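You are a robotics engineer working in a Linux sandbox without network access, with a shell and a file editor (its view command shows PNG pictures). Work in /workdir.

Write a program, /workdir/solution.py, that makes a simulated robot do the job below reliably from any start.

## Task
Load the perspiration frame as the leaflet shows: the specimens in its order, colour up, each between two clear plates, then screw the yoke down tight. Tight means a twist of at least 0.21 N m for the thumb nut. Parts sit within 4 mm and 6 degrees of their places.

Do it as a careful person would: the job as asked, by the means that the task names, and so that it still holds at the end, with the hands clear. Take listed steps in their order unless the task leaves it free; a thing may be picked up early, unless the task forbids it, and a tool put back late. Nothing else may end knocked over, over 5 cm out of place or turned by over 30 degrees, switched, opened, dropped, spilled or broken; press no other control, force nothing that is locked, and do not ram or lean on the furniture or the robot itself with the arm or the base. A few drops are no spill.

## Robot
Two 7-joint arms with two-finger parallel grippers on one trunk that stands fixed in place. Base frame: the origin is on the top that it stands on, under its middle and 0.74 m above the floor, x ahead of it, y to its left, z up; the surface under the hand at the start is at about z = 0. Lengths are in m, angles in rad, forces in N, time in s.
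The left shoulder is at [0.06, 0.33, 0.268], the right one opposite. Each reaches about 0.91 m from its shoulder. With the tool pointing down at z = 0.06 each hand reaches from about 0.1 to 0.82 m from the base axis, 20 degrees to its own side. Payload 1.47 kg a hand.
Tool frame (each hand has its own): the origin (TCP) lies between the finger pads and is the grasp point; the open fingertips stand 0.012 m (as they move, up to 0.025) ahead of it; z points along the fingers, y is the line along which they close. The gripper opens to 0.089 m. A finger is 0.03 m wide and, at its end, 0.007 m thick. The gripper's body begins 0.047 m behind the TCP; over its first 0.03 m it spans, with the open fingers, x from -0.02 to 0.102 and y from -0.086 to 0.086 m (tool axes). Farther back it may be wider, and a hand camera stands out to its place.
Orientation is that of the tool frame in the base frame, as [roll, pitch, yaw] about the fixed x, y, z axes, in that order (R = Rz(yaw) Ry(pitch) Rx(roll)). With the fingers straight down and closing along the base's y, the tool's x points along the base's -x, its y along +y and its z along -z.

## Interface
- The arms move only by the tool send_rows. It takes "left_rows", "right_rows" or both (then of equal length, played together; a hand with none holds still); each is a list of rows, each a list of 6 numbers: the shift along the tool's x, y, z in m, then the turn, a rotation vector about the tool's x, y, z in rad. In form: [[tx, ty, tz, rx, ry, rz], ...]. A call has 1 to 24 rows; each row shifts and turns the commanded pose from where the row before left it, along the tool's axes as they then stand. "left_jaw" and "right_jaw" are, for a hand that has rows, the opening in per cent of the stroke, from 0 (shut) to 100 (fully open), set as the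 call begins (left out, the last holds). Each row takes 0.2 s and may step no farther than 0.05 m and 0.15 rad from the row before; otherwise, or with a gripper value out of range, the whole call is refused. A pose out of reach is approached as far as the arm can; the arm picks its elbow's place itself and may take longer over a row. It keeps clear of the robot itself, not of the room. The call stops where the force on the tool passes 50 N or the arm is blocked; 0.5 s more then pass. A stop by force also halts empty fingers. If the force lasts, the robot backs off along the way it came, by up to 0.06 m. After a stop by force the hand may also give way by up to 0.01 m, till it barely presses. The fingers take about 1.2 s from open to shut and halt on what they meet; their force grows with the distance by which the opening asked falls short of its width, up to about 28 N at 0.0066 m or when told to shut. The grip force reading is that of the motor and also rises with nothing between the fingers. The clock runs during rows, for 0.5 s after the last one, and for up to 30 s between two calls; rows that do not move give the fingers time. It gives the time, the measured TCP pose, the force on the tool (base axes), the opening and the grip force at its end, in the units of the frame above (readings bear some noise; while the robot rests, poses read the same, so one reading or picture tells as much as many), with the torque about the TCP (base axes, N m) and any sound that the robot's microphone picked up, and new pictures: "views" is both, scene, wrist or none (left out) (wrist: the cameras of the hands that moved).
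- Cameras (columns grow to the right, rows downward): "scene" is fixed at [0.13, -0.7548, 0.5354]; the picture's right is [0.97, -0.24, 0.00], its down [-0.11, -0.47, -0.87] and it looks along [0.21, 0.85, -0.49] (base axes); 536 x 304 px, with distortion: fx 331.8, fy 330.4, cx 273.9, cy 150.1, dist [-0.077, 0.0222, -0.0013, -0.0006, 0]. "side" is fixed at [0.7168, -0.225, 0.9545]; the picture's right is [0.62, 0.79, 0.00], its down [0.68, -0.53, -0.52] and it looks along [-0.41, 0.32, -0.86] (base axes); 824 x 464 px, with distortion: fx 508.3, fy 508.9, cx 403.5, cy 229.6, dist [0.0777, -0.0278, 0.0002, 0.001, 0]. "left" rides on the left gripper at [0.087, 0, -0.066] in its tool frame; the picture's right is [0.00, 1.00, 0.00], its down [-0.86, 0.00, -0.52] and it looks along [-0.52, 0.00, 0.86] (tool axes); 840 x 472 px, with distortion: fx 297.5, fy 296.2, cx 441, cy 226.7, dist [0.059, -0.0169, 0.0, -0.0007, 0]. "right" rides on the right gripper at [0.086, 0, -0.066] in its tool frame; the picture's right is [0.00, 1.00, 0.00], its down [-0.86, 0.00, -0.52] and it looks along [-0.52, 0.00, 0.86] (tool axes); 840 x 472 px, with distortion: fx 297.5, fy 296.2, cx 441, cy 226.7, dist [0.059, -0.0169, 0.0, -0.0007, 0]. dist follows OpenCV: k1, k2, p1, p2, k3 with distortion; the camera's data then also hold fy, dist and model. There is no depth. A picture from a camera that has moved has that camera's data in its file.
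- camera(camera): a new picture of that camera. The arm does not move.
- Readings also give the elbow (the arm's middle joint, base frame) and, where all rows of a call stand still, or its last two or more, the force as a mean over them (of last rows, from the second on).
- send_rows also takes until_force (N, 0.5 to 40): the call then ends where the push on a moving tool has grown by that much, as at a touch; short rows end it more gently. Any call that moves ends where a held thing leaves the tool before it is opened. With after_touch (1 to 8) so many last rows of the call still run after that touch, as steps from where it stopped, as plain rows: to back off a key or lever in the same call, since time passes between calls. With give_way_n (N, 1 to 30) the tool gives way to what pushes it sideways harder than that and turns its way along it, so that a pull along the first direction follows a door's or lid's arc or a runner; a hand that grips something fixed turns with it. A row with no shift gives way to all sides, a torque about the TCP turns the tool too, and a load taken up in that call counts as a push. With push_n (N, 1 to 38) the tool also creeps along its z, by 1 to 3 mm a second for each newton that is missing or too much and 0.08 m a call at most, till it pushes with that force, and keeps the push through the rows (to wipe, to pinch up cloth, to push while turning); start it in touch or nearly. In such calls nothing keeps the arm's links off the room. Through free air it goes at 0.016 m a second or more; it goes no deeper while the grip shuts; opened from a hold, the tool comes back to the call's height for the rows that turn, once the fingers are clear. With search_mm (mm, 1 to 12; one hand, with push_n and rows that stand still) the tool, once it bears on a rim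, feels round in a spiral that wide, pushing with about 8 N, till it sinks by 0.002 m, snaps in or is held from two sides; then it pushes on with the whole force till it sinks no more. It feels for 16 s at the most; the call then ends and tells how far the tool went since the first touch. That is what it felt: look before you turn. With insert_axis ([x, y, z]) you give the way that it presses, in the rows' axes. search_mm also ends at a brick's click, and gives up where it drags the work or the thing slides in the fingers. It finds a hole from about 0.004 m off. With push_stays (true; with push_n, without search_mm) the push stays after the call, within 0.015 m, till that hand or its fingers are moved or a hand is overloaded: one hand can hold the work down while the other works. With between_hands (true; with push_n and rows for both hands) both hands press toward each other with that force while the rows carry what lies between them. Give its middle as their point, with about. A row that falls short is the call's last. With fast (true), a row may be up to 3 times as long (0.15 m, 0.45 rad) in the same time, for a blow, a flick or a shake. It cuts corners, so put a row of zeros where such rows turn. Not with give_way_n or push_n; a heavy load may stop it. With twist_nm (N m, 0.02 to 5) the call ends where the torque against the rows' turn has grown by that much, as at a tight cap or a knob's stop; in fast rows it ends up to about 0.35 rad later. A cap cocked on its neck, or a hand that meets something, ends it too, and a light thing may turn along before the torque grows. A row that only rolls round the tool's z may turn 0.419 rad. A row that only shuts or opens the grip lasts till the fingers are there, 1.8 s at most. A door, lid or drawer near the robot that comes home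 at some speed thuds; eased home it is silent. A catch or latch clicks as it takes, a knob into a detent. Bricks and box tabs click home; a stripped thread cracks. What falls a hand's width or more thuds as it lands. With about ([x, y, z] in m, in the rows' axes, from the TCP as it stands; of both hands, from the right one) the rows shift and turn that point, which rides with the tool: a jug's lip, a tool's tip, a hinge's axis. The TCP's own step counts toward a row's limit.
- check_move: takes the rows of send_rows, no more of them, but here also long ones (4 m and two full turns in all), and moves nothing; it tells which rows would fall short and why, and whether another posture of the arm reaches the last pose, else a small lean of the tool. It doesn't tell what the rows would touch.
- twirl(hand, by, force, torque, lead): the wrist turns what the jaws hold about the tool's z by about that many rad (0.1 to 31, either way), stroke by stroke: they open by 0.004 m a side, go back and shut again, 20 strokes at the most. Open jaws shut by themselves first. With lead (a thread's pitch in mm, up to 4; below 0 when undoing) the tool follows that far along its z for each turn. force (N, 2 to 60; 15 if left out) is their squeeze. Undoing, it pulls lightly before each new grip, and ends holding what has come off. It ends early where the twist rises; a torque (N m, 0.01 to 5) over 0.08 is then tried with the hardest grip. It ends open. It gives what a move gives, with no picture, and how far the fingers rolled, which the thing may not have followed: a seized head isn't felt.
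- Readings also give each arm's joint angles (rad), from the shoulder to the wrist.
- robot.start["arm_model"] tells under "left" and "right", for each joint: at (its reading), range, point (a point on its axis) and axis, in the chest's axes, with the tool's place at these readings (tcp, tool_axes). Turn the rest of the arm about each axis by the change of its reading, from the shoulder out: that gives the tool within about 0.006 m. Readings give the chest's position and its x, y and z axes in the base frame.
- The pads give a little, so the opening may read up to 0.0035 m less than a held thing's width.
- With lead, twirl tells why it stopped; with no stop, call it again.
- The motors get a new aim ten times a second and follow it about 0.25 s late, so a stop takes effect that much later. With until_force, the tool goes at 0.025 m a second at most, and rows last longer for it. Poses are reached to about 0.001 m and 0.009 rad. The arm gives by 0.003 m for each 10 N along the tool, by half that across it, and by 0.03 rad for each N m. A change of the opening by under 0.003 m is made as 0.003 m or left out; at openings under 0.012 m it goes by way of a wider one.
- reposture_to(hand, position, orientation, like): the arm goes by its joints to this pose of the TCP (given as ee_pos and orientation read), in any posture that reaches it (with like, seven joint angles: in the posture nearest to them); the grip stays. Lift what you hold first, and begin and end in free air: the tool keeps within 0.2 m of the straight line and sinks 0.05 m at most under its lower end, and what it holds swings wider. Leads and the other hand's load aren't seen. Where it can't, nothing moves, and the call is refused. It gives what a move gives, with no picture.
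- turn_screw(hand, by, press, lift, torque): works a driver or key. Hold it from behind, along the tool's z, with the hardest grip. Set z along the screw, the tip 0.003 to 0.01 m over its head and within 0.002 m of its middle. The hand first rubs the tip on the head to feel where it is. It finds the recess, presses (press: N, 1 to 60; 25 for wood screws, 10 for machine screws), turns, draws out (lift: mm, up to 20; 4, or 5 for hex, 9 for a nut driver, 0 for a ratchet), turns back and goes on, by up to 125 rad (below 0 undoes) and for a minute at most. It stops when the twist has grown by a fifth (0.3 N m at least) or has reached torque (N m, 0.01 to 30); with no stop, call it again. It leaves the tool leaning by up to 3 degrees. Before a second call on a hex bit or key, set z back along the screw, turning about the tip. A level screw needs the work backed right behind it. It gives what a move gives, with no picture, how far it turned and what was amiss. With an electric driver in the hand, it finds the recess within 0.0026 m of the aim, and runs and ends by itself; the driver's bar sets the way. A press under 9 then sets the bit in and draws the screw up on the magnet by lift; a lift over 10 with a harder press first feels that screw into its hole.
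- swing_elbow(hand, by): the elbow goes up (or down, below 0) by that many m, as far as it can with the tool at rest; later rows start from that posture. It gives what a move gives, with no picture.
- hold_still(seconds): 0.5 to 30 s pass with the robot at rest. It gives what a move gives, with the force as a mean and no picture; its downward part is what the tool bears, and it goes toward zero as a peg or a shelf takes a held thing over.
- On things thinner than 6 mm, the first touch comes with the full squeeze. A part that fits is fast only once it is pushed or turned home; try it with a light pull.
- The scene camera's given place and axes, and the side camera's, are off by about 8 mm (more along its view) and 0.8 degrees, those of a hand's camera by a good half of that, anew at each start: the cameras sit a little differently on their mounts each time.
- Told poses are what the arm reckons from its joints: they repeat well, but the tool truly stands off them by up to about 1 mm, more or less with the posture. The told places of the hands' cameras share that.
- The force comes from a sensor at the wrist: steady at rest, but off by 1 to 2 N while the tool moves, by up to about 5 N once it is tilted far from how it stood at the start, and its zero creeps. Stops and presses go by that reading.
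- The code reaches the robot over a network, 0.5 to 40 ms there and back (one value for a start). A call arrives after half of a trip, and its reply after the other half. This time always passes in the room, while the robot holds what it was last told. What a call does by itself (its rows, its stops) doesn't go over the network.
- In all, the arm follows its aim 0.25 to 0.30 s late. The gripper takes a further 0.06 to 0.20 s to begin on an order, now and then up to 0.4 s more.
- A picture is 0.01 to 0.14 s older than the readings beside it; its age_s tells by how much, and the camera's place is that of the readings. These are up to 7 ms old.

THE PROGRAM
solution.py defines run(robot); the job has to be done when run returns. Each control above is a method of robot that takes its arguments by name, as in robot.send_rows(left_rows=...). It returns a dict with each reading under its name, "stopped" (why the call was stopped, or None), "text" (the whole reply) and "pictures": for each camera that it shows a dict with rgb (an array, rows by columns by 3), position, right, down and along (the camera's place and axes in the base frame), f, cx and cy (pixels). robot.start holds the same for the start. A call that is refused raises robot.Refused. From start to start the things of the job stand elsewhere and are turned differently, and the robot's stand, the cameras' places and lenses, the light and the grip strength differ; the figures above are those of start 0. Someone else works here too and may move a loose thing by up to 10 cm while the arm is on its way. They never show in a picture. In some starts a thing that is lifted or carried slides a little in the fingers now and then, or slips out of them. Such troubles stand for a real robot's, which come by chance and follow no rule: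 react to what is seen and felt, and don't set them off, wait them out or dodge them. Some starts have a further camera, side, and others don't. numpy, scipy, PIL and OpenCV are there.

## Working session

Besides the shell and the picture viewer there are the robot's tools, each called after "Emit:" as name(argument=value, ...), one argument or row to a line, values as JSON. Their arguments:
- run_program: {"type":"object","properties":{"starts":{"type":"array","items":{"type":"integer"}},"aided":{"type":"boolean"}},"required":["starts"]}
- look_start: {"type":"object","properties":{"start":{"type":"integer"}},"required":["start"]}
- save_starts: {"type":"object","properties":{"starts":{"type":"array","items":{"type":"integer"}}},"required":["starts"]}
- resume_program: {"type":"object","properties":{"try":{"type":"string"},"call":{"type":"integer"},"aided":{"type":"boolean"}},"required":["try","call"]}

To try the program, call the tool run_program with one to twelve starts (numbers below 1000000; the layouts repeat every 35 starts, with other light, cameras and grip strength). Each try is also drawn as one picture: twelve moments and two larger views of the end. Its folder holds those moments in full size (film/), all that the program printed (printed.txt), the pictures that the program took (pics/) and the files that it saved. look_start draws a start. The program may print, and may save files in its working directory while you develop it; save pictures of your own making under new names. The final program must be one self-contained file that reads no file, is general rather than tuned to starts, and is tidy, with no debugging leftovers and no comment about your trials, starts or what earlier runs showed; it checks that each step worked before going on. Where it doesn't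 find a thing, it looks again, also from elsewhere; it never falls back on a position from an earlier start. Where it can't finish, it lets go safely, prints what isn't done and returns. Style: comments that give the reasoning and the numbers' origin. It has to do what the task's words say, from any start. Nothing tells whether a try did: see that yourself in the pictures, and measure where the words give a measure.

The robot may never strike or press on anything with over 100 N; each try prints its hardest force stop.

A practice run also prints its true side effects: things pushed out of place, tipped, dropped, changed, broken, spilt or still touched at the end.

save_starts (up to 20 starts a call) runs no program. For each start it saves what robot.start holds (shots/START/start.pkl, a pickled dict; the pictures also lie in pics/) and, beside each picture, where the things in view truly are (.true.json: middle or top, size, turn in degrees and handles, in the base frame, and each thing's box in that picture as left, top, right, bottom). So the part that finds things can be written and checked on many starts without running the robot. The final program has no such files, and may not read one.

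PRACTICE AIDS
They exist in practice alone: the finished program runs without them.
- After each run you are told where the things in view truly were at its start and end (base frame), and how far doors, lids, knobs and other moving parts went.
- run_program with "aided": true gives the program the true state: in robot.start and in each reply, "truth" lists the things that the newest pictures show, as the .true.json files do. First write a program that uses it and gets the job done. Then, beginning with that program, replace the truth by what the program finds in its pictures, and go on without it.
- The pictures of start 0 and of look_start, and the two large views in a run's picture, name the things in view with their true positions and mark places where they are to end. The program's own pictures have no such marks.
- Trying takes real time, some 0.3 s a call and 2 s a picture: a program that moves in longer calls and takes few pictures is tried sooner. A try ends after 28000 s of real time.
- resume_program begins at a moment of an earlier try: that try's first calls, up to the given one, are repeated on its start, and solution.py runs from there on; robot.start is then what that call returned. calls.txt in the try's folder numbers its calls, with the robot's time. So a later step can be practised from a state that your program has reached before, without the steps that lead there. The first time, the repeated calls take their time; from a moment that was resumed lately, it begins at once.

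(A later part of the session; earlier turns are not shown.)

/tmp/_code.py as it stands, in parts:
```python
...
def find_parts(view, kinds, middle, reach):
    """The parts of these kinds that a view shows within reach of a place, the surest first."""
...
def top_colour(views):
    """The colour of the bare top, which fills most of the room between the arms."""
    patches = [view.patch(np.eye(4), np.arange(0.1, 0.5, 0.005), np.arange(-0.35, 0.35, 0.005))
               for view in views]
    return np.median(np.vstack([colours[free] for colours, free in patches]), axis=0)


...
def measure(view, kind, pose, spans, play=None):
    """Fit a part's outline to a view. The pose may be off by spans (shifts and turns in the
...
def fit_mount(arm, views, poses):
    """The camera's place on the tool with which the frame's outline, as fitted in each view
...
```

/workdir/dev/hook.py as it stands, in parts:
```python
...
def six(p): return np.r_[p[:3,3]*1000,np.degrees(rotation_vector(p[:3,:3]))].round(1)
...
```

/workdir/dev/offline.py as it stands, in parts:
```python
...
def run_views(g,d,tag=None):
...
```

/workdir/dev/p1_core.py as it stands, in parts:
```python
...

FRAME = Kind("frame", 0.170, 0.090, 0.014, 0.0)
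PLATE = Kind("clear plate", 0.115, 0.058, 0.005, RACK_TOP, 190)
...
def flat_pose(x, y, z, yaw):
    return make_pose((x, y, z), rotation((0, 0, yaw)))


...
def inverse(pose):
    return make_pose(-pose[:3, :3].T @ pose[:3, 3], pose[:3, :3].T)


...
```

```bash
cd /workdir; cat dev/p2a_view.py dev/p2b_find.py
```

```text
# ----------------------------------------------------------------------------------------------
# Pictures
# ----------------------------------------------------------------------------------------------
class View:
    """A picture of a hand camera. Colours are kept as logarithms, so that a contrast reads
    the same in bright and in dim light."""

    def __init__(self, arm, picture):
        self.arm, self.tool = arm, arm.pose
        self.focus = np.array([picture["f"], picture["fy"]])
        self.middle = np.array([picture["cx"], picture["cy"]])
        self.lens = picture["dist"]
        self.log = np.log(cv2.GaussianBlur(picture["rgb"].astype(np.float32), (0, 0), 0.7) + 12)
        self.free = np.ones(self.log.shape[:2], np.float32)      # 0 where something hides the top
        self.free[440:] = 0                                      # the palm
        spare = 0.001 if arm.calibrated else 0.006               # the mount is some 4 mm off
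        inner, tip = arm.gap / 2 - spare, fingertip(arm.gap) + spare
        for side in (1, -1):
            for front, back in (((0.008, 0.0), (0.016, 0.045)), ((0.02, 0.043), (0.04, 0.064))):
                self.hide(apply(self.tool, [(x, side * (inner + y), tip - behind)
                                            for thick, behind in (front, back)
                                            for x in (-0.016, 0.016)
                                            for y in (0, thick + 2 * spare)]))

    @property
    def camera(self):
        return self.tool @ self.arm.mount

    def project(self, points, camera=None):
        """The pixels of points; far outside the picture for those that the lens can't see."""
        seen = apply(inverse(self.camera if camera is None else camera), points)
        x, y = np.moveaxis(seen[..., :2] / np.maximum(seen[..., 2:], 1e-3), -1, 0)
        k1, k2, p1, p2, k3 = self.lens
        r2 = np.minimum(x * x + y * y, 3.0)
        swell = 1 + r2 * (k1 + r2 * (k2 + r2 * k3))
        bent = np.stack([x * swell + 2 * p1 * x * y + p2 * (r2 + 2 * x * x),
                         y * swell + 2 * p2 * x * y + p1 * (r2 + 2 * y * y)], -1)
        return np.clip(bent * self.focus + self.middle, -5000, 5000)

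    def hide(self, corners):
        hull = cv2.convexHull(np.rint(self.project(corners)).astype(np.int32))
        cv2.fillConvexPoly(self.free, hull, 0)

    def read(self, pixels):
        """The colours at a grid of pixels, with the tint taken off, and which of them count."""
        pixels = pixels.astype(np.float32)
        colours = cv2.remap(self.log, pixels, None, cv2.INTER_LINEAR,
                            borderMode=cv2.BORDER_REPLICATE)
        return colours - self.arm.cast, cv2.remap(self.free, pixels, None, cv2.INTER_LINEAR) > 0.99

    def patch(self, pose, xs, ys, z=0.0):
        """What is seen on a grid in the plane of a pose."""
        x, y = np.meshgrid(xs, ys)
        return self.read(self.project(apply(pose, np.stack([x, y, np.full_like(x, z)], -1))))


def hue(colours):
    """A colour without its brightness, as a complex number: the angle is the hue (red at 0,
    green at 120 degrees, blue at 240) and the size tells how strong it is."""
    return colours @ np.exp(2j * np.pi / 3 * np.arange(3)).astype(np.complex64)


def has_hue(colours, angle, strength, spread=12):
    tone = hue(colours) * np.exp(-1j * np.radians(angle))
    return (np.abs(np.angle(tone)) < np.radians(spread)) & (np.abs(tone) > strength)


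def salience(colours):
    """Every part is brighter than the grey top, or more colourful, or both."""
    return colours.mean(-1) + 1.5 * np.abs(hue(colours))


# ----------------------------------------------------------------------------------------------
# Finding the parts
# ----------------------------------------------------------------------------------------------
@dataclass(eq=False)
class Part:
    kind: Kind
    pose: np.ndarray
    score: float = 0.0

    @property
    def place(self):
        return self.pose[:3, 3]

    def covers(self, point, margin=0.0):
        x, y, _ = np.abs(apply(inverse(self.pose), point))
        return x < self.kind.length / 2 + margin and y < self.kind.width / 2 + margin


CELL = 0.0025      # of a plan view: about two pixels, seen from the height of the survey


def outline_scores(field, free, sizes):
    """For each size of rectangle and each cell of a plan view: how much of the outline shows
    as an edge that rises inward, at the best of the turns tried, and that turn."""
    side = len(field)
    middle = ((side - 1) / 2, (side - 1) / 2)
    field = cv2.GaussianBlur(field, (0, 0), 0.7)
    free = cv2.erode(free.astype(np.float32), np.ones((3, 3)))
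    best = {size: (np.zeros_like(field), np.zeros_like(field)) for size in sizes}
    for degrees in np.arange(0, 90, 3.75):
        spin = cv2.getRotationMatrix2D(middle, degrees, 1)
        turned, counts = (cv2.warpAffine(a, spin, (side, side)) for a in (field, free))
        slopes = [cv2.Sobel(turned, -1, 1 - axis, axis, scale=0.25) * (counts > 0.99)
                  for axis in (0, 1)]
        # The top's mottling has slopes of up to 0.03; a plate's edge on a sheen has 0.12.
        edges = {(axis, sign): cv2.dilate(
            np.clip((sign * slopes[axis] - 0.7 * np.abs(slopes[1 - axis]) - 0.03) / 0.08, 0, 1),
            np.ones((1, 3) if axis == 0 else (3, 1))) for axis in (0, 1) for sign in (1, -1)}
        for size, upright in itertools.product(sizes, (0, 1)):
            cells = np.divide(size[::-1] if upright else size, CELL)
            sides = []
            for (axis, sign), edge in edges.items():
                run = int(cells[1 - axis] / 2 - 1) * 2 + 1
                share = cv2.blur(edge, (1, run) if axis == 0 else (run, 1))
                sides.append(np.roll(share, sign * round(cells[axis] / 2), 1 - axis))
            score = (np.minimum.reduce(sides) + sum(sides) / 4) / 2
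            score = cv2.warpAffine(score, spin, (side, side),
                                   flags=cv2.WARP_INVERSE_MAP | cv2.INTER_LINEAR)
            better = score > best[size][0]
            best[size][0][better] = score[better]
            best[size][1][better] = np.radians(degrees + 90 * upright)
    return best


def peaks(score, least):
    """Row and column of a map's local maxima, the highest first."""
    smooth = cv2.GaussianBlur(score, (0, 0), 1.0)
    rows, columns = np.nonzero((smooth == cv2.dilate(smooth, np.ones((9, 9)))) & (score > least))
    return sorted(zip(rows, columns), key=lambda cell: -score[cell])


def at_level(view, point, z):
    """The point at height z that is seen in the same direction."""
    eye = view.camera[:3, 3]
    return eye + (point - eye) * (z - eye[2]) / (point[2] - eye[2])


def looks_like(view, kind, pose):
    """Whether the colours on a part's face are those of its kind."""
    xs, ys = np.linspace(-0.42, 0.42, 21) * kind.length, np.linspace(-0.35, 0.35, 9) * kind.width
    colours, free = view.patch(pose, xs, ys, kind.thickness)
    if free.mean() < 0.7:
        return False
    level = colours.mean(-1)
    grey = (np.abs(hue(colours)) < 0.1)[free].mean()
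    if kind is FRAME:       # the ends stay bare when it is loaded
        return (np.abs(hue(colours[:, [0, -1]])) < 0.12).mean() > 0.7
    if kind in (PLATE, PRESSURE_PLATE):
        spots = [view.patch(pose, x + np.linspace(-0.004, 0.004, 3), np.linspace(-0.004, 0.004, 3),
                            BOSS_TOP - 0.004)[0] for x in (-BOSS_X, BOSS_X)]
        bosses = all(np.median(spot) < np.percentile(level[free], 75) - 0.3
                     and np.median(np.abs(hue(spot))) < 0.1 for spot in spots)
        if kind is PRESSURE_PLATE:
            return bosses and grey > 0.7
        # Where a lamp is mirrored in it, a clear plate is white.
        teal = has_hue(colours, kind.hue, 0.06, 20) & (np.abs(hue(colours)) < 0.35)
        return not bosses and teal[free].mean() > max(0.1, 0.8 - grey)
    return has_hue(colours, kind.hue, 0.25)[free].mean() > 0.6


def on_the_top(view, part):
    """Grey all round tells a part of this job from things on the floor or the next bench."""
    xs, ys = (np.linspace(-1, 1, 15) * (size / 2 + 0.02)
              for size in (part.kind.length, part.kind.width))
    colours, free = view.patch(part.pose, xs, ys)
    free[1:-1, 1:-1] = False
    return (part.place[0] > 0.02 and free.any()
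            and np.percentile(np.abs(hue(colours[free])), 35) < 0.08)


def find_nuts(view, colours, free, points):
    """Brass patches of a nut's size. Seen aslant its side shows too, which about doubles it."""
    brass = has_hue(colours, NUT.hue, 0.3, 14) & free
    brass = cv2.morphologyEx(brass.astype(np.uint8), cv2.MORPH_CLOSE, np.ones((5, 5)))
    for contour in cv2.findContours(brass, cv2.RETR_EXTERNAL, cv2.CHAIN_APPROX_NONE)[0]:
        (column, row), sides, _ = cv2.minAreaRect(contour)
        narrow, long = (np.sort(sides) + 1) * CELL
        whole = cv2.dilate(cv2.drawContours(brass * 0, [contour], 0, 1, -1), np.ones((3, 3))) > 0
        if 0.023 < narrow < 0.04 and long < 0.058 and free[whole].all():
            x, y, _ = at_level(view, points[round(row), round(column)], NUT.thickness * 0.6)
            yield Part(NUT, flat_pose(x, y, 0, 0), narrow / long)


def find_parts(view, kinds, middle, reach):
    """The parts of these kinds that a view shows within reach of a place, the surest first."""
    steps = np.arange(-round(reach / CELL), round(reach / CELL) + 1) * CELL
    plane = flat_pose(middle[0], middle[1], FRAME.thickness, 0)
    colours, free = view.patch(plane, steps, steps)
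    points = apply(plane, np.stack([*np.meshgrid(steps, steps), np.zeros(free.shape)], -1))
    found = list(find_nuts(view, colours, free, points)) if NUT in kinds else []
    boxes = [kind for kind in kinds if kind is not NUT]
    scores = outline_scores(salience(colours), free, {(k.length, k.width) for k in boxes})
    for kind in boxes:
        score, turn = scores[kind.length, kind.width]
        for cell in peaks(score, 0.55):
            x, y, _ = at_level(view, points[cell], kind.rest + kind.thickness)
            pose = flat_pose(x, y, kind.rest, turn[cell])
            if looks_like(view, kind, pose):
                found.append(Part(kind, pose, float(score[cell])))
    return distinct([part for part in found if on_the_top(view, part)])


def distinct(parts):
    """The parts, the surest first, less those that lie where a surer one does."""
    kept = []
    for part in sorted(parts, key=lambda p: -p.score):
        if not any(other.covers(part.place, 0.004) or part.covers(other.place) for other in kept):
            kept.append(part)
    return kept


# ----------------------------------------------------------------------------------------------
# The leaflet
# ----------------------------------------------------------------------------------------------
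def top_colour(views):
    """The colour of the bare top, which fills most of the room between the arms."""
    patches = [view.patch(np.eye(4), np.arange(0.1, 0.5, 0.005), np.arange(-0.35, 0.35, 0.005))
               for view in views]
    return np.median(np.vstack([colours[free] for colours, free in patches]), axis=0)


def find_leaflet(views):
    """Its foot edge is the one line on the top that is as long as the leaflet is wide, with
    paper behind it and bare top before it and past both ends. Only what lies on the top
    looks alike from all views, so their median is searched. Returns its pose, or None."""
    cell, middle = 0.005, (0.4, 0.0)
    steps = np.arange(-170, 171) * cell
    layers = []
    for view in views:
        colours, free = view.patch(flat_pose(*middle, 0, 0), steps, steps)
        light = colours.mean(-1) - top_colour([v for v in views if v.arm is view.arm]).mean()
        layers.append(np.ma.array(np.clip(light / 0.5, 0, 1), mask=~free))
    paper = np.ma.median(np.ma.stack(layers), axis=0).filled(0.5).astype(np.float32)
    half, best = round(LEAFLET_WIDTH / 2 / cell), (0.3, None)
    for degrees in np.arange(-120, 121, 2):
        spin = cv2.getRotationMatrix2D((170, 170), degrees, 1)
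        turned = cv2.warpAffine(paper, spin, paper.shape, borderValue=0.5)
        strip, spot = cv2.blur(turned, (3, 2 * half - 5)), cv2.blur(turned, (3, 5))
        inside, ends = np.roll(strip, -2, 1), []
        for sign in (1, -1):
            ends.append(np.roll(spot, (sign * (half - 4), -2), (0, 1))
                        - np.roll(spot, (sign * (half + 4), -2), (0, 1)))
        edge = inside - np.roll(strip, 2, 1)
        score = np.minimum.reduce([edge, *ends]) * 0.3 + edge * 0.5 + sum(ends) * 0.1
        row, column = np.unravel_index(score.argmax(), score.shape)
        if score[row, column] > best[0] and min(e[row, column] for e in ends) > 0.2:
            turn = flat_pose(*middle, 0, np.radians(degrees))
            best = score[row, column], turn @ make_pose((steps[column], steps[row], 0))
    return best[1]


def leaflet_face(leaflet):
    """The printed face: x to the reader's right, y up the page."""
    upright = make_pose(matrix=[[0, 0, -1], [-1, 0, 0], [0, 1, 0]])
    return leaflet @ nudge((0, 0, 0, 0, LEAFLET_LEAN, 0)) @ upright


def hide_leaflet(view, leaflet):
    """Its drawings of parts are not to be taken for parts."""
    x, y = np.meshgrid(np.linspace(-0.5, 0.5, 13) * LEAFLET_WIDTH, np.linspace(0.01, 0.31, 9))
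    grid = apply(leaflet_face(leaflet), np.stack([x, y, 0 * x], -1))
    for row, column in np.ndindex(8, 12):
        corners = grid[row:row + 2, column:column + 2].reshape(4, 3)
        if apply(inverse(view.camera), corners)[:, 2].min() > 0.02:
            view.hide(corners)


def read_order(views, leaflet):
    """The specimens in the leaflet's order, or None if the views leave doubt. Its steps stand
    in rows of five cells of 81 x 88 mm. Steps 3, 5, 7 and 9 each show a new specimen in full
    colour over the faded stack."""
    strength = np.zeros((4, len(SPECIMENS)))
    for number, step in enumerate((3, 5, 7, 9)):
        row, column = divmod(step - 1, 5)
        xs = 0.081 * (column - 2) + np.arange(-0.032, 0.032, 0.001)
        ys = 0.235 - 0.088 * row + np.arange(-0.022, 0.022, 0.001)
        patches = [view.patch(leaflet_face(leaflet), xs, ys) for view in views]
        whole = [colours for colours, free in patches if free.mean() > 0.97]
        if not whole:
            return None
        for colours in whole:
            paper = colours[colours.mean(-1) > np.percentile(colours.mean(-1), 75)].mean(0)
            for k, kind in enumerate(SPECIMENS):
                strength[number, k] += has_hue(colours - paper, kind.hue, 0.32, 22).mean() / len(whole)
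    log('  read', strength.round(3).tolist())  #DBG
    fit = lambda order: strength[range(4), order].min()
    best, second = sorted(itertools.permutations(range(4)), key=fit, reverse=True)[:2]
    if fit(best) < 0.02 or fit(best) < 3 * fit(second):
        return None
    return [SPECIMENS[k] for k in best]
```

```bash
cd /workdir; cat dev/p2c_fit.py; cat dev/t_show.py dev/t_bundle.py dev/t_fit.py dev/offline.py; cat tools/mont.py
```

```text
# ----------------------------------------------------------------------------------------------
# Measuring a part to a fraction of a millimetre
# ----------------------------------------------------------------------------------------------
def circle(x, z, radius, count):
    angles = np.arange(count) * 2 * np.pi / count
    ring = np.c_[np.cos(angles), np.sin(angles), 0 * angles]
    return (x, 0, z) + radius * ring, ring


def wireframe(kind, eye):
    """Points on the edges of a part that show from eye (given in the part's axes), and the
    level direction square to the edge at each. A side that faces the eye ends at its foot;
    its upper edge counts too if the two are some four pixels (0.013 rad) apart."""
    if kind is NUT:
        pieces = [circle(0, kind.thickness, kind.width / 2, 48),
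                  circle(0, kind.thickness, NUT_BORE / 2, 16)]
        return tuple(np.vstack(a) for a in zip(*pieces))
    pieces = []
    for axis, sign in itertools.product((0, 1), (1, -1)):
        out, run = np.roll((kind.length / 2, kind.width / 2), -axis)
        outward, along = sign * np.eye(3)[axis], np.eye(3)[1 - axis]
        foot = out * outward + np.linspace(-1, 1, 24)[:, None] * (run - 0.002) * along
        sight = eye - out * outward
        spread = sight @ outward / (sight @ sight) * kind.thickness
        heights = [kind.thickness] if spread <= 0 else [0, kind.thickness][:1 + (spread > 0.013)]
        pieces += [(foot + (0, 0, z), np.tile(outward, (len(foot), 1))) for z in heights]
    if kind is YOKE:
        pieces += [circle(x, kind.thickness, YOKE_BORE / 2, 16) for x in (STUD_X, -STUD_X)]
    return tuple(np.vstack(a) for a in zip(*pieces))


class Edges:
    """How sharply the colour changes across a part's outline, for each point of the outline
    and each offset from it in half pixels."""

    def __init__(self, view, kind, pose, spans):
        points, outward = wireframe(kind, apply(inverse(pose), view.camera[:3, 3]))
        pixels = view.project(apply(pose, points))
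        along = view.project(apply(pose, points + 1e-4 * np.cross(outward, (0, 0, 1)))) - pixels
        along /= np.linalg.norm(along, axis=1, keepdims=True) + 1e-9
        across = along[:, ::-1] * (1, -1)        # outward, for a part seen from above
        # Pixels across the edge for each m or rad that the part moves by.
        rates = np.stack([((view.project(apply(pose @ nudge(step), points)) - pixels) * across)
                          .sum(1) / 1e-4 for step in 1e-4 * np.eye(6)], 1)
        self.reach = int(2 * min(70, (np.abs(rates) @ spans).max()) + 24)
        offsets = np.arange(-self.reach - 2, self.reach + 3) / 2
        lines = pixels[:, None] + offsets[:, None] * across[:, None]
        reads = [view.read(lines + k * along[:, None]) for k in (-1.5, 0, 1.5)]
        colours = np.mean([np.exp(c) for c, _ in reads], axis=0)
        free = reads[1][1][:, 4:] & reads[1][1][:, :-4]
        self.slope = np.linalg.norm(colours[:, 4:] - colours[:, :-4], axis=-1) * free
        # Grain makes steps of up to 4 % of the brightness; a plate's edge makes 10 to 30 %.
        step = np.maximum(self.slope / np.linalg.norm(colours[:, 2:-2], axis=-1) - 0.04, 0)
        ridge = self.slope >= cv2.dilate(self.slope, np.ones((1, 5)))
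        self.ridges = (ridge * step / (step + 0.06)).astype(np.float32)
        if kind in SPECIMENS:       # its stitches make edges too, but with webbing beyond them
            webbing = has_hue(np.log(colours[:, 2:-2]), kind.hue, 0.2, 20).astype(np.float32)
            self.ridges *= np.roll(cv2.blur(webbing, (13, 1)), -12, 1) < 0.4
        self.shown = free[:, self.reach]
        self.points, self.outward, self.pixels = points, outward, pixels
        self.across, self.rates = across, rates

    def best_change(self, spans, blur):
        """The change of pose, from a grid, that brings the most points onto edges. Returns
        the grid's steps as well."""
        steps = blur / np.percentile(np.abs(self.rates), 90, axis=0).clip(1)
        axes = [np.arange(-n, n + 1) * step for step, n in zip(steps, np.rint(spans / steps))]
        changes = np.stack(np.meshgrid(*axes), -1).reshape(-1, 6).astype(np.float32)
        spread = np.max([np.roll(self.ridges, k, 1) * (1 - (k / (2 * blur + 1)) ** 2)
                         for k in range(-2 * blur, 2 * blur + 1)], axis=0)
        spread[:, [0, -1]] = 0
        score = np.zeros(len(changes))
        for profile, rate in zip(spread, self.rates):
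            score += profile.take(np.rint(2 * changes @ rate).astype(int) + self.reach, mode="clip")
        score -= 2 * ((changes / np.maximum(spans, steps)) ** 2).sum(1)     # ties go to the nearer
        return changes[score.argmax()], steps

    def offsets(self, within=2.5):
        """The offset in pixels of the clearest edge close to each point, and its weight."""
        near = np.arange(-int(2 * within), int(2 * within) + 1)
        weighed = self.ridges[:, self.reach + near] * (1 - (near / (2 * within + 1)) ** 2)
        rows, at = np.arange(len(weighed)), self.reach + near[weighed.argmax(1)]
        before, top, after = (self.slope[rows, at + k] for k in (-1, 0, 1))
        between_cells = 0.5 * (before - after) / np.minimum(before - 2 * top + after, -1e-6)
        return (at - self.reach + between_cells.clip(-1, 1)) / 2, weighed.max(1) * self.shown


def measure(view, kind, pose, spans, play=None):
    """Fit a part's outline to a view. The pose may be off by spans (shifts and turns in the
    part's axes), which a grid is searched for, and by the smaller play, which least squares
    takes up. Returns the pose and the share of the outline that bears it out."""
    spans = np.array(spans, float)
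    play = spans if play is None else np.maximum(spans, play)
    for blur in (3, 1):
        change, steps = Edges(view, kind, pose, spans).best_change(spans, blur)
        pose, spans = pose @ nudge(change), np.minimum(spans, 1.5 * steps)
    moved = np.zeros(6)
    for tolerance in (4.0, 2.5, 1.5, 1.0, 0.8):
        edges = Edges(view, kind, pose, np.zeros(6))
        offsets, weights = edges.offsets(tolerance + 1.5)
        weights = weights / (1 + (offsets / tolerance) ** 2) ** 2
        rates = edges.rates * play
        normal = rates.T * weights @ rates + np.eye(6)
        change = np.linalg.solve(normal, rates.T @ (weights * offsets) - moved)
        pose, moved = pose @ nudge(change * play), moved + change
    # Both the length and the width have to be borne out, by ten points each at the least.
    hits = (np.abs(offsets) < 1.2) & (weights > 0.12)
    groups = [edges.shown & (np.abs(edges.outward[:, axis]) > 0.7) for axis in (0, 1)]
    return pose, min(hits[group].sum() / max(10, group.sum()) for group in groups)


def fit_mount(arm, views, poses):
    """The camera's place on the tool with which the frame's outline, as fitted in each view
    by itself, comes out at one level place in all of them. Returns the two places, and what
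    is left of the misfit in pixels."""
    marks = []
    for view, pose in zip(views, poses):
        edges = Edges(view, FRAME, pose, np.zeros(6))
        offsets, weights = edges.offsets()
        good = (weights > 0.3) & (np.abs(offsets) < 1.2)
        seen = edges.pixels + offsets[:, None] * edges.across
        # A fit may have the frame either way round.
        turn = flat_pose(0, 0, 0, np.pi * np.rint((heading(pose) - heading(poses[0])) / np.pi))
        marks.append((view, apply(turn, edges.points[good]), seen[good], edges.across[good]))

    def misfit(unknown):
        frame, mount = flat_pose(*unknown[6:8], 0, unknown[8]), arm.mount @ nudge(unknown[:6])
        errors = [((view.project(apply(frame, points), view.tool @ mount) - seen) * across).sum(1)
                  for view, points, seen, across in marks]
        # The mount is off by some 4 mm and 0.4 degrees. The two dozen points of a side share
        # the arm's own error of half a pixel, so against that each is worth only 2.5 pixels.
        return np.concatenate(errors + [2.5 * unknown[:6] / np.repeat((0.004, 0.007), 3)])

    guess = np.r_[np.zeros(6), poses[0][:2, 3], heading(poses[0])]
    result = least_squares(misfit, guess, x_scale=0.001)
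    return (arm.mount @ nudge(result.x[:6]), flat_pose(*result.x[6:8], 0, result.x[8]),
            np.percentile(np.abs(result.fun), 80))
import sys; sys.path.insert(0,'/workdir/dev')
from t_fit import *
import re
def load_run(d):
    vs=run_views(g,d)
    for a in {v.arm for v in vs}:
        m=top_colour([v for v in vs if v.arm is a and v.meta['tag']=='look_around']); a.cast=m-m.mean()
    for l in open(d+'/printed.txt'):
        m=re.search(r'calibrated (\w+) \S+ \[(.*?)\]',l)
        if m:
            x=np.array(m[2].split(),float); a=[v.arm for v in vs if v.arm.side==m[1]][0]; a.mount=a.mount@nudge(np.r_[x[:3]/1000,np.radians(x[3:])])
    return {v.meta['n']:v for v in vs}
def crop(v,items,box=(270,10),k=2,size=(300,400)):
    im=cv2.resize(bgr(v),None,fx=k,fy=k,interpolation=cv2.INTER_CUBIC)
    for kd,p in items: draw(im,v,kd,p,k)
    return im[k*box[1]:k*(box[1]+size[1]),k*box[0]:k*(box[0]+size[0])]
import sys; sys.path.insert(0,'/workdir/dev')
from t_show import *
def bundle(obs,objs,arm,freebias=True,pri=0.003):
    # obs: (view,objindex); objs: (kind,pose)
    M=[]
    for v,i in obs:
        k,p=objs[i]; p2,q=measure(v,k,p,(.004,.004,.004,0,0,.03*(k is not NUT)),(0,0,0,.02,.02,0))
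        if q<0.6: continue
        e=Edges(v,k,p2,np.zeros(6)); o,w=e.offsets(); gd=(w>0.3)&(np.abs(o)<1.2)
        M.append((v,i,e.points[gd],e.outward[gd],(e.pixels+o[:,None]*e.across)[gd],e.across[gd]))
    n=len(objs); views=list({id(m[0]):m[0] for m in M}.values()); vi={id(v):j for j,v in enumerate(views)}
    def res(x):
        r=[]; mount=arm.mount@nudge(x[:6]); nz=x[6+7*n:].reshape(-1,6)
        for v,i,P,N,S,A in M:
            y=x[6+7*i:13+7*i]; k,p=objs[i]
            Q=P+N*(np.abs(N[:,:1])*y[3]+np.abs(N[:,1:2])*y[4])/2+(P[:,2:]>0)*np.array([0,0,y[5]])
            r.append(((v.project(apply(p@flat_pose(y[0],y[1],0,y[2]),Q),v.tool@nudge(nz[vi[id(v)]])@mount)-S)*A).sum(1)/1.0+y[6]*1000)
        r.append(x[:6]/np.repeat((.004,.007),3)); r.append((nz/np.repeat((.0004,.003),3)).ravel())
        for i in range(n): y=x[6+7*i:13+7*i]; r.append([y[3]/pri,y[4]/pri,y[5]/(0.0002 if objs[i][0] is not PRESSURE_PLATE else .01),y[6]/(.001 if freebias else 1e-6)])
        return np.concatenate(r)
    R=least_squares(res,np.zeros(6+7*n+6*len(views)),x_scale=1e-3); x=R.x; sd=np.sqrt(np.diag(np.linalg.inv(R.jac.T@R.jac)))
    print('mount',x[:6]*1000,'+-',sd[:6]*1000,'rms',np.sqrt(np.mean(R.fun**2)))
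    for i,(k,p) in enumerate(objs): y=x[6+7*i:13+7*i]*1000; print(k.name,sum(m[1]==i for m in M),'xy',y[:2],'dL dW dz bias',y[3:],'+-',sd[9+7*i:13+7*i]*1000)
if __name__=='__main__':
    A=load_run('runs/011_start0'); B=load_run('runs/010_start0'); arm=A[62].arm
    for v in B.values():
        if v.arm.side=='right': v.arm=arm
    objs=[(FRAME,flat_pose(.297,.099,0,np.radians(55))),(SPECIMENS[0],flat_pose(.263,-.204,.012,-.017)),(PLATE,flat_pose(.26,.269,.012,np.radians(20))),(SPECIMENS[2],flat_pose(.265,-.131,.012,-.017)),(SPECIMENS[1],flat_pose(.262,-.277,.012,-.017))]
    obs=[(v,0) for D in(A,B) for v in D.values() if v.meta['tag'] in('calibrate','lay')]
    obs+=[(v,j) for v in(A[62],A[64],B[61],B[63],B[66],B[68]) for j in(1,3,4)]+[(v,2) for D in(A,B) for n,v in D.items() if v.meta['tag']=='size_up' and n<50]
    bundle(obs,objs,arm); bundle(obs,objs,arm,pri=1e-5)
import sys,time; sys.path.insert(0,'/workdir/dev')
from offline import *
g=load_code(['p1_core.py','p2a_view.py','p2b_find.py','p2c_fit.py']); globals().update({k:v for k,v in g.items() if k[0]!='_'})
np.set_printoptions(precision=2,suppress=True,linewidth=160)
def draw(im,v,kind,pose,k=1):
    e=Edges(v,kind,pose,np.zeros(6)); o,w=e.offsets()
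    for p,oo,ww,sh in zip(e.pixels,o,w,e.shown):
        c=(0,255,0) if abs(oo)<1.2 and ww>0.1 else (0,0,255) if sh else (255,0,0)
        cv2.circle(im,(int(round((p[0]+.5)*k-.5)),int(round((p[1]+.5)*k-.5))),1,c,-1)
def six(p): return np.r_[p[:3,3]*1000,np.degrees(rotation_vector(p[:3,:3]))]
def old_views(d):
    L=pickle.load(open(d+'/log.pkl','rb')); st=pickle.load(open('/workdir/shots/0/start.pkl','rb')); rd=dict(st)
    arms={c:Arm(Fake(st),rd,c) for c in('left','right')}; out=[]
    for l in L:
        if l['cam'] in arms: rd.update(l['state']); v=View(arms[l['cam']],l); v.meta=l; out.append(v)
    return out
if __name__=='__main__':
    for d in('003','005','006'):
        try: print(d,[(i,v.meta['tag'],v.arm.side,v.camera[:3,3].round(2).tolist()) for i,v in enumerate(old_views(f'runs/{d}_start0'))])
        except Exception as e: print(d,e)
import sys,pickle,glob,json,os,numpy as np,cv2
sys.path.insert(0,'/workdir/tools')
from mont import mont
def load_code(parts):
    g={}; src=''.join(open('/workdir/dev/'+p).read() for p in parts); open('/tmp/_code.py','w').write(src); exec(compile(src,'/tmp/_code.py','exec'),g); return g
T=pickle.load(open('/workdir/tools/allt.pkl','rb'))
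class Fake:
    def __init__(s,st): s.start=st
def start_views(g,s):
    st=pickle.load(open(f'/workdir/shots/{s}/start.pkl','rb')); r=Fake(st); rd=dict(st)
    return [g['View'](g['Arm'](r,rd,c),st['pictures'][c]) for c in('left','right')]
def run_views(g,d,tag=None):
    L=pickle.load(open(d+'/log.pkl','rb')); st0=pickle.load(open('/workdir/shots/0/start.pkl','rb'))
    st=dict(L[0]['state']); st['arm_model']=st0['arm_model']; st['pictures']={l['cam']:l for l in L if l['k']==0}
    rd=dict(st); arms={c:g['Arm'](Fake(st),rd,c) for c in('left','right')}; out=[]
    for l in L:
        if l['cam'] not in arms or (tag and not l['tag'].startswith(tag)): continue
        fs=sorted(glob.glob(f"{d}/pics/*_{l['cam']}.png")); rgb=cv2.imread(fs[l['k']])[...,::-1]
        rd.update(l['state']); v=g['View'](arms[l['cam']],dict(l,rgb=rgb)); v.meta=l; v.file=fs[l['k']]; out.append(v)
    return out
def bgr(v): return np.clip(np.exp(v.log)-12,0,255).astype(np.uint8)[...,::-1].copy()
import sys,cv2,numpy as np
def mont(ims,n,out,scale=1.0):
    ims=[cv2.resize(i,None,fx=scale,fy=scale,interpolation=cv2.INTER_AREA if scale<1 else cv2.INTER_CUBIC) if scale!=1 else i for i in ims]
    h=max(i.shape[0] for i in ims);w=max(i.shape[1] for i in ims)
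    ims=[cv2.copyMakeBorder(i,0,h-i.shape[0],0,w-i.shape[1],cv2.BORDER_CONSTANT) for i in ims]
    while len(ims)%n: ims.append(np.zeros_like(ims[0]))
    cv2.imwrite(out,np.vstack([np.hstack(ims[i:i+n]) for i in range(0,len(ims),n)]))
if __name__=='__main__':
    out,n,scale=sys.argv[1],int(sys.argv[2]),float(sys.argv[3])
    ims=[]
    for f in sys.argv[4:]:
        im=cv2.imread(f); cv2.putText(im,f.split('/')[-1][:-4],(5,18),0,0.6,(0,255,255),2); ims.append(im)
    mont(ims,n,out,scale)
```

View /workdir/start0/pics/000_side.png

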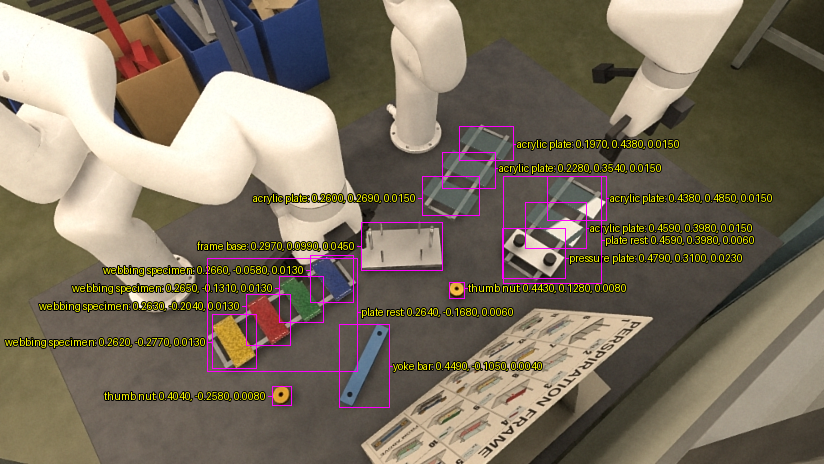

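```bash
cd /workdir; cat runs/011_start0/printed.txt | head -60; ls runs/011_start0; python3 -c "
import pickle
T=pickle.load(open('tools/allt.pkl','rb'))
print(type(T)); t=T[0]
for x in (t if isinstance(t,list) else t.values()): print(x)
"
```

```text
[18] survey [0.57 0.02] [] True
[24]   read [[0.115, 0.0, 0.0, 0.0], [0.007, 0.0, 0.0, 0.084], [0.002, 0.119, 0.0, 0.0], [0.004, 0.002, 0.072, 0.0]]
[24] ['red specimen', 'blue specimen', 'yellow specimen', 'green specimen']
[24] LAY clear plate
[27]   calib 0.9791666666666666 [294.1  92.1   0.   -0.4   0.1  54.8]
[30]   calib 0.8958333333333334 [292.3  94.3   0.9  -0.2  -0.2  54.9]
[36]   calib 0.9583333333333334 [301.5 103.6   0.3  -0.   -0.5  54.8]
[36] calibrated right 0.46810822048616074 [5.1 1.7 0.9 0.  0.3 0.2] [297.4  98.4   0.    0.    0.   54.7]
[39]   size clear plate 0.94 [-10.8  -1.3  -0.2   0.3   0.3  -2.1] | true [ 0.4 -0.5] foot 0.2 yaw -0.4 tilt 0
[41]   size clear plate 0.85 [ 0.1 -0.5  1.2  0.2 -0.2 -0.1] | true [ 0.4 -0. ] foot -1.2 yaw -0.3 tilt 0
[43]   low [-0.5 -0.1  0.  -0.1  0.  -0.1]
[48]   aim 0.9 [-0.6  0.6  1.4 -0.3 -0.5  0.1] frame 1.0 [ 0.6 -0.2  0.2] | true [ 1.1 -0.9] foot -2.1 yaw -0.5 tilt 0
  [55] touch z=36.0 [-0.1, -0.3, 0.3] [0.03, 0.0, 0.02] stopped in row 4 (righ
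  [56] touch z=35.7 [-0.1, -0.2, 0.4] [0.0, 0.01, 0.01] stopped in row 4 (righ
[56]   lowered [ 0.3  0.4  2.2 -0.2 -0.3  0.1] [-0.1 -0.2  0.4] [0.0, 0.01, 0.01]
[59]   laid | true [ 1.1 -0.3] foot 0.0 yaw 0.1 tilt 0
[59] LAY red specimen
[62]   size red specimen 0.98 [-5.2  5.4  3.2  0.1  0.2 -1.2] | true [-1.4 -0.3] foot -3.2 yaw 0.2 tilt 0
[64]   size red specimen 1.0 [ 0.1 -0.1  2.5  0.1  0.  -0. ] | true [-1.5 -0.2] foot -2.5 yaw 0.2 tilt 0
[66]   low [ 0.1  0.8  0.3 -0.1  0.2 -0.3]
[71]   aim 1.0 [ 0.6  0.5  1.9 -0.2 -0.6  0. ] frame 0.93 [-0.4  0.3 -0. ] | true [0.3 0.1] foot -1.9 yaw 0.3 tilt 0
  [78] touch z=43.4 [-0.2, -0.4, 0.6] [0.03, -0.01, 0.02] stopped in row 4 (righ
  [79] touch z=43.6 [-0.3, -0.3, 0.9] [-0.02, 0.02, 0.02] stopped in row 4 (righ
[79]   lowered [-0.2  0.4  3.5  0.1  0.4 -0.1] [-0.3 -0.3  0.9] [-0.02, 0.02, 0.02]
[83]   aim 1.0 [-0.1 -0.   0.1 -0.2  0.1 -0. ] frame 0.96 [ 0.3  0.1 -0.3] | true [ 0.2 -0.2] foot -1.7 yaw -0.2 tilt 0
  [90] touch z=43.2 [-0.3, -0.1, 0.7] [0.02, -0.03, 0.01] stopped in row 5 (righ
  [91] touch z=43.5 [-0.5, -0.3, 0.9] [0.03, -0.02, 0.01] stopped in row 4 (righ
[91]   lowered [-0.3 -0.   3.6  0.1 -0.1 -0.2] [-0.5 -0.3  0.9] [0.03, -0.02, 0.01]
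[95]   aim 1.0 [-0.   0.   0.1 -0.1  0.  -0. ] frame 0.96 [-0.3 -0.  -0.1] | true [ 0.2 -0.9] foot -2.8 yaw -0.3 tilt 1
  [102] touch z=43.5 [-0.3, -0.4, 1.1] [0.06, -0.02, 0.01] stopped in row 4 (righ
[102]   lowered [-0.3  0.1  3.6  0.   0.2 -0.1] [-0.3 -0.4  1.1] [0.06, -0.02, 0.01]
[106]   aim 1.0 [ 0.1  0.  -0.2 -0.1 -0.1 -0.1] frame 0.96 [ 0.4 -0.1  0. ] | true [ 0.4 -0.1] foot -1.8 yaw 0.3 tilt 0
  [113] touch z=43.7 [-0.2, -0.2, 0.7] [0.03, 0.0, 0.02] stopped in row 4 (righ
[113]   lowered [-0.  -0.4  3.7 -0.2  0.2  0.1] [-0.2 -0.2  0.7] [0.03, 0.0, 0.02]
[117]   aim 1.0 [-0.1 -0.   0.2 -0.1  0.1  0. ] frame 0.96 [ 0.1 -0.3  0.2] | true [ 0.8 -0.8] foot -2.3 yaw -0.2 tilt 1
  [124] touch z=43.9 [-0.2, -0.2, 0.7] [0.03, -0.03, 0.01] stopped in row 4 (righ
[124]   lowered [-0.2  0.5  4.   0.2 -0.2  0.5] [-0.2 -0.2  0.7] [0.03, -0.03, 0.01]
real 147.79076385498047
Traceback (most recent call last):
  File "solution.py", line 1372, in run
    for k in order: job.lay(PLATE,0.005); job.lay(k,0.0025)
                                          ~~~~~~~^^^^^^^^^^
  File "solution.py", line 1319, in lay
    raise Trouble(f"the {kind.name} doesn't go into the frame")
<run_path>.Trouble: the red specimen doesn't go into the frame
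calls.txt
film
film.png
log.pkl
pics
printed.txt
solution.py
<class 'dict'>
{'name': 'frame base', 'centre': [0.297, 0.099, 0.045], 'size': [0.17, 0.09, 0.09], 'yaw': -125.0, 'tilt': 0, 'foot_top_z': [0.0, 0.09], 'box': [28, -25, 116, 20]}
{'name': 'acrylic plate', 'centre': [0.26, 0.269, 0.015], 'size': [0.115, 0.058, 0.005], 'yaw': 20.0, 'tilt': 0, 'foot_top_z': [0.012, 0.017]}
{'name': 'webbing specimen', 'centre': [0.263, -0.204, 0.013], 'size': [0.1, 0.04, 0.002], 'yaw': -1.0, 'tilt': 0, 'foot_top_z': [0.012, 0.015]}
{'name': 'acrylic plate', 'centre': [0.228, 0.354, 0.015], 'size': [0.115, 0.058, 0.005], 'yaw': 20.0, 'tilt': 0, 'foot_top_z': [0.012, 0.017]}
{'name': 'webbing specimen', 'centre': [0.266, -0.058, 0.013], 'size': [0.1, 0.04, 0.002], 'yaw': -1.0, 'tilt': 0, 'foot_top_z': [0.012, 0.015]}
{'name': 'acrylic plate', 'centre': [0.197, 0.438, 0.015], 'size': [0.115, 0.058, 0.005], 'yaw': 20.0, 'tilt': 0, 'foot_top_z': [0.012, 0.017]}
{'name': 'webbing specimen', 'centre': [0.262, -0.277, 0.013], 'size': [0.1, 0.04, 0.002], 'yaw': -1.0, 'tilt': 0, 'foot_top_z': [0.012, 0.015]}
{'name': 'acrylic plate', 'centre': [0.459, 0.398, 0.015], 'size': [0.115, 0.058, 0.005], 'yaw': 13.0, 'tilt': 0, 'foot_top_z': [0.012, 0.017], 'box': [347, 42, 435, 172]}
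{'name': 'webbing specimen', 'centre': [0.265, -0.131, 0.013], 'size': [0.1, 0.04, 0.002], 'yaw': -1.0, 'tilt': 0, 'foot_top_z': [0.012, 0.015]}
{'name': 'acrylic plate', 'centre': [0.438, 0.485, 0.015], 'size': [0.115, 0.058, 0.005], 'yaw': 13.0, 'tilt': 0, 'foot_top_z': [0.012, 0.017], 'box': [439, 14, 517, 155]}
{'name': 'pressure plate', 'centre': [0.479, 0.31, 0.023], 'size': [0.115, 0.058, 0.022], 'yaw': 13.0, 'tilt': 0, 'foot_top_z': [0.012, 0.034], 'box': [259, 66, 361, 188]}
{'name': 'yoke bar', 'centre': [0.449, -0.105, 0.004], 'size': [0.158, 0.026, 0.008], 'yaw': -62.0, 'tilt': 0, 'foot_top_z': [0.0, 0.008]}
{'name': 'thumb nut', 'centre': [0.404, -0.258, 0.008], 'size': [0.03, 0.03, 0.016], 'yaw': 9.0, 'tilt': 0, 'foot_top_z': [0.0, 0.016]}
{'name': 'thumb nut', 'centre': [0.443, 0.128, 0.008], 'size': [0.03, 0.03, 0.016], 'yaw': -60.0, 'tilt': 0, 'foot_top_z': [0.0, 0.016], 'box': [101, 75, 145, 109]}
{'name': 'plate rest', 'centre': [0.459, 0.398, 0.006], 'size': [0.28, 0.078, 0.012], 'yaw': -77.0, 'tilt': 0, 'foot_top_z': [0.0, 0.012], 'box': [253, 30, 534, 176]}
{'name': 'plate rest', 'centre': [0.264, -0.168, 0.006], 'size': [0.29, 0.078, 0.012], 'yaw': -91.0, 'tilt': 0, 'foot_top_z': [0.0, 0.012]}
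```

```bash
cd /workdir; sed -i 's/^FRAME = Kind("frame", 0.170, 0.090, 0.014, 0.0)/FRAME = Kind("frame", 0.1686, 0.0886, 0.014, 0.0)      # 170 x 90 mm less its chamfer/' dev/p1_core.py
cat > dev/t_cal.py <<'E'
import sys; sys.path.insert(0,'/workdir/dev')
from t_show import *
for d in sys.argv[1:]:
    vs=run_views(g,d)
    for side in('left','right'):
        V=[v for v in vs if v.arm.side==side and v.meta['tag']=='calibrate']
        if not V: continue
        a=V[0].arm; m=top_colour([v for v in vs if v.arm is a and v.meta['tag']=='look_around']); a.cast=m-m.mean()
        tr=[t for t in T[int(d.split('start')[1])%35] if t['name']=='frame base'][0]
        fr=flat_pose(*tr['centre'][:2],0,np.radians(tr['yaw']))
        views,poses=[],[]
        for v in V:
            f=find_parts(v,[FRAME],fr[:3,3],0.22)
            if not f: print('none',v.file); continue
            p,s=measure(v,FRAME,f[0].pose,(.005,.005,.006,0,0,.05),(0,0,0,.015,.015,0)); print(v.meta['n'],round(s,2),six(p))
            if s>.55: views.append(v); poses.append(p)
        mount,frame,mis=fit_mount(a,views,poses); print(d,side,mis,six(inverse(a.mount)@mount),six(frame),tr['centre'],tr['yaw'])
E
python3 dev/t_cal.py runs/010_start0 runs/011_start0
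```

```text
27 0.94 [294.12  92.09   2.67  -0.18  -0.32  54.86]
30 0.9 [292.39  94.51   2.73  -0.27  -0.2   54.88]
33 0.94 [291.29 102.68   2.51   0.11  -0.1   54.75]
36 0.92 [298.94 104.53   2.64   0.31  -0.29  54.89]
runs/010_start0 right 0.2995390024711463 [4.15 1.52 2.97 0.1  0.42 0.48] [297.35  98.45   0.     0.     0.    54.49] [0.297, 0.099, 0.045] -125.0
27 0.98 [294.12  92.26   2.61  -0.2   -0.34  54.78]
30 0.9 [292.27  94.35   2.8   -0.27  -0.19  54.85]
none runs/011_start0/pics/042_right.png
36 0.94 [301.66 103.38   2.56   0.38  -0.32  54.79]
runs/011_start0 right 0.26683531142321065 [5.16 1.68 3.14 0.14 0.24 0.18] [297.35  98.34   0.     0.     0.    54.71] [0.297, 0.099, 0.045] -125.0
```

```bash
cd /workdir; python3 tools/mont.py /tmp/m.png 2 0.75 runs/011_start0/pics/0{36,39,42,45}_right.png; ls runs/011_start0/pics | head -50 | tr '\n' ' '
```

```text
000_left.json 000_left.png 000_right.json 000_right.png 000_scene.json 000_scene.png 000_side.json 000_side.png 003_right.json 003_right.png 006_right.json 006_right.png 008_right.json 008_right.png 011_right.json 011_right.png 014_left.json 014_left.png 017_left.json 017_left.png 019_left.json 019_left.png 022_left.json 022_left.png 030_right.json 030_right.png 034_right.json 034_right.png 038_right.json 038_right.png 042_right.json 042_right.png 045_right.json 045_right.png 049_right.json 049_right.png 052_right.json 052_right.png 060_right.json 060_right.png 075_right.json 075_right.png 079_right.json 079_right.png 081_right.json 081_right.png 089_right.json 089_right.png 104_right.json 104_right.png [ WARN:0@0.014] global loadsave.cpp:275 findDecoder imread_('runs/011_start0/pics/036_right.png'): can't open/read file: check file path/integrity
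[ WARN:0@0.014] global loadsave.cpp:275 findDecoder imread_('runs/011_start0/pics/039_right.png'): can't open/read file: check file path/integrity
Traceback (most recent call last):
  File "/workdir/tools/mont.py", line 13, in <module>
    mont(ims,n,out,scale)
    ~~~~^^^^^^^^^^^^^^^^^
  File "/workdir/tools/mont.py", line 3, in mont
    ims=[cv2.resize(i,None,fx=scale,fy=scale,interpolation=cv2.INTER_AREA if scale<1 else cv2.INTER_CUBIC) if scale!=1 else i for i in ims]
         ~~~~~~~~~~^^^^^^^^^^^^^^^^^^^^^^^^^^^^^^^^^^^^^^^^^^^^^^^^^^^^^^^^^^^^^^^^^^^^^^^^^^^^^^^^^^^^^^^
cv2.error: OpenCV(4.12.0) /io/opencv/modules/imgproc/src/resize.cpp:4208: error: (-215:Assertion failed) !ssize.empty() in function 'resize'
```

View /tmp/m.png

```text
The path /tmp/m.png does not exist. Please provide a valid path.
```

```bash
cd /workdir; python3 tools/mont.py /tmp/m.png 2 0.75 runs/011_start0/pics/0{34,38,42,45}_right.png
```

```text
(no output)
```

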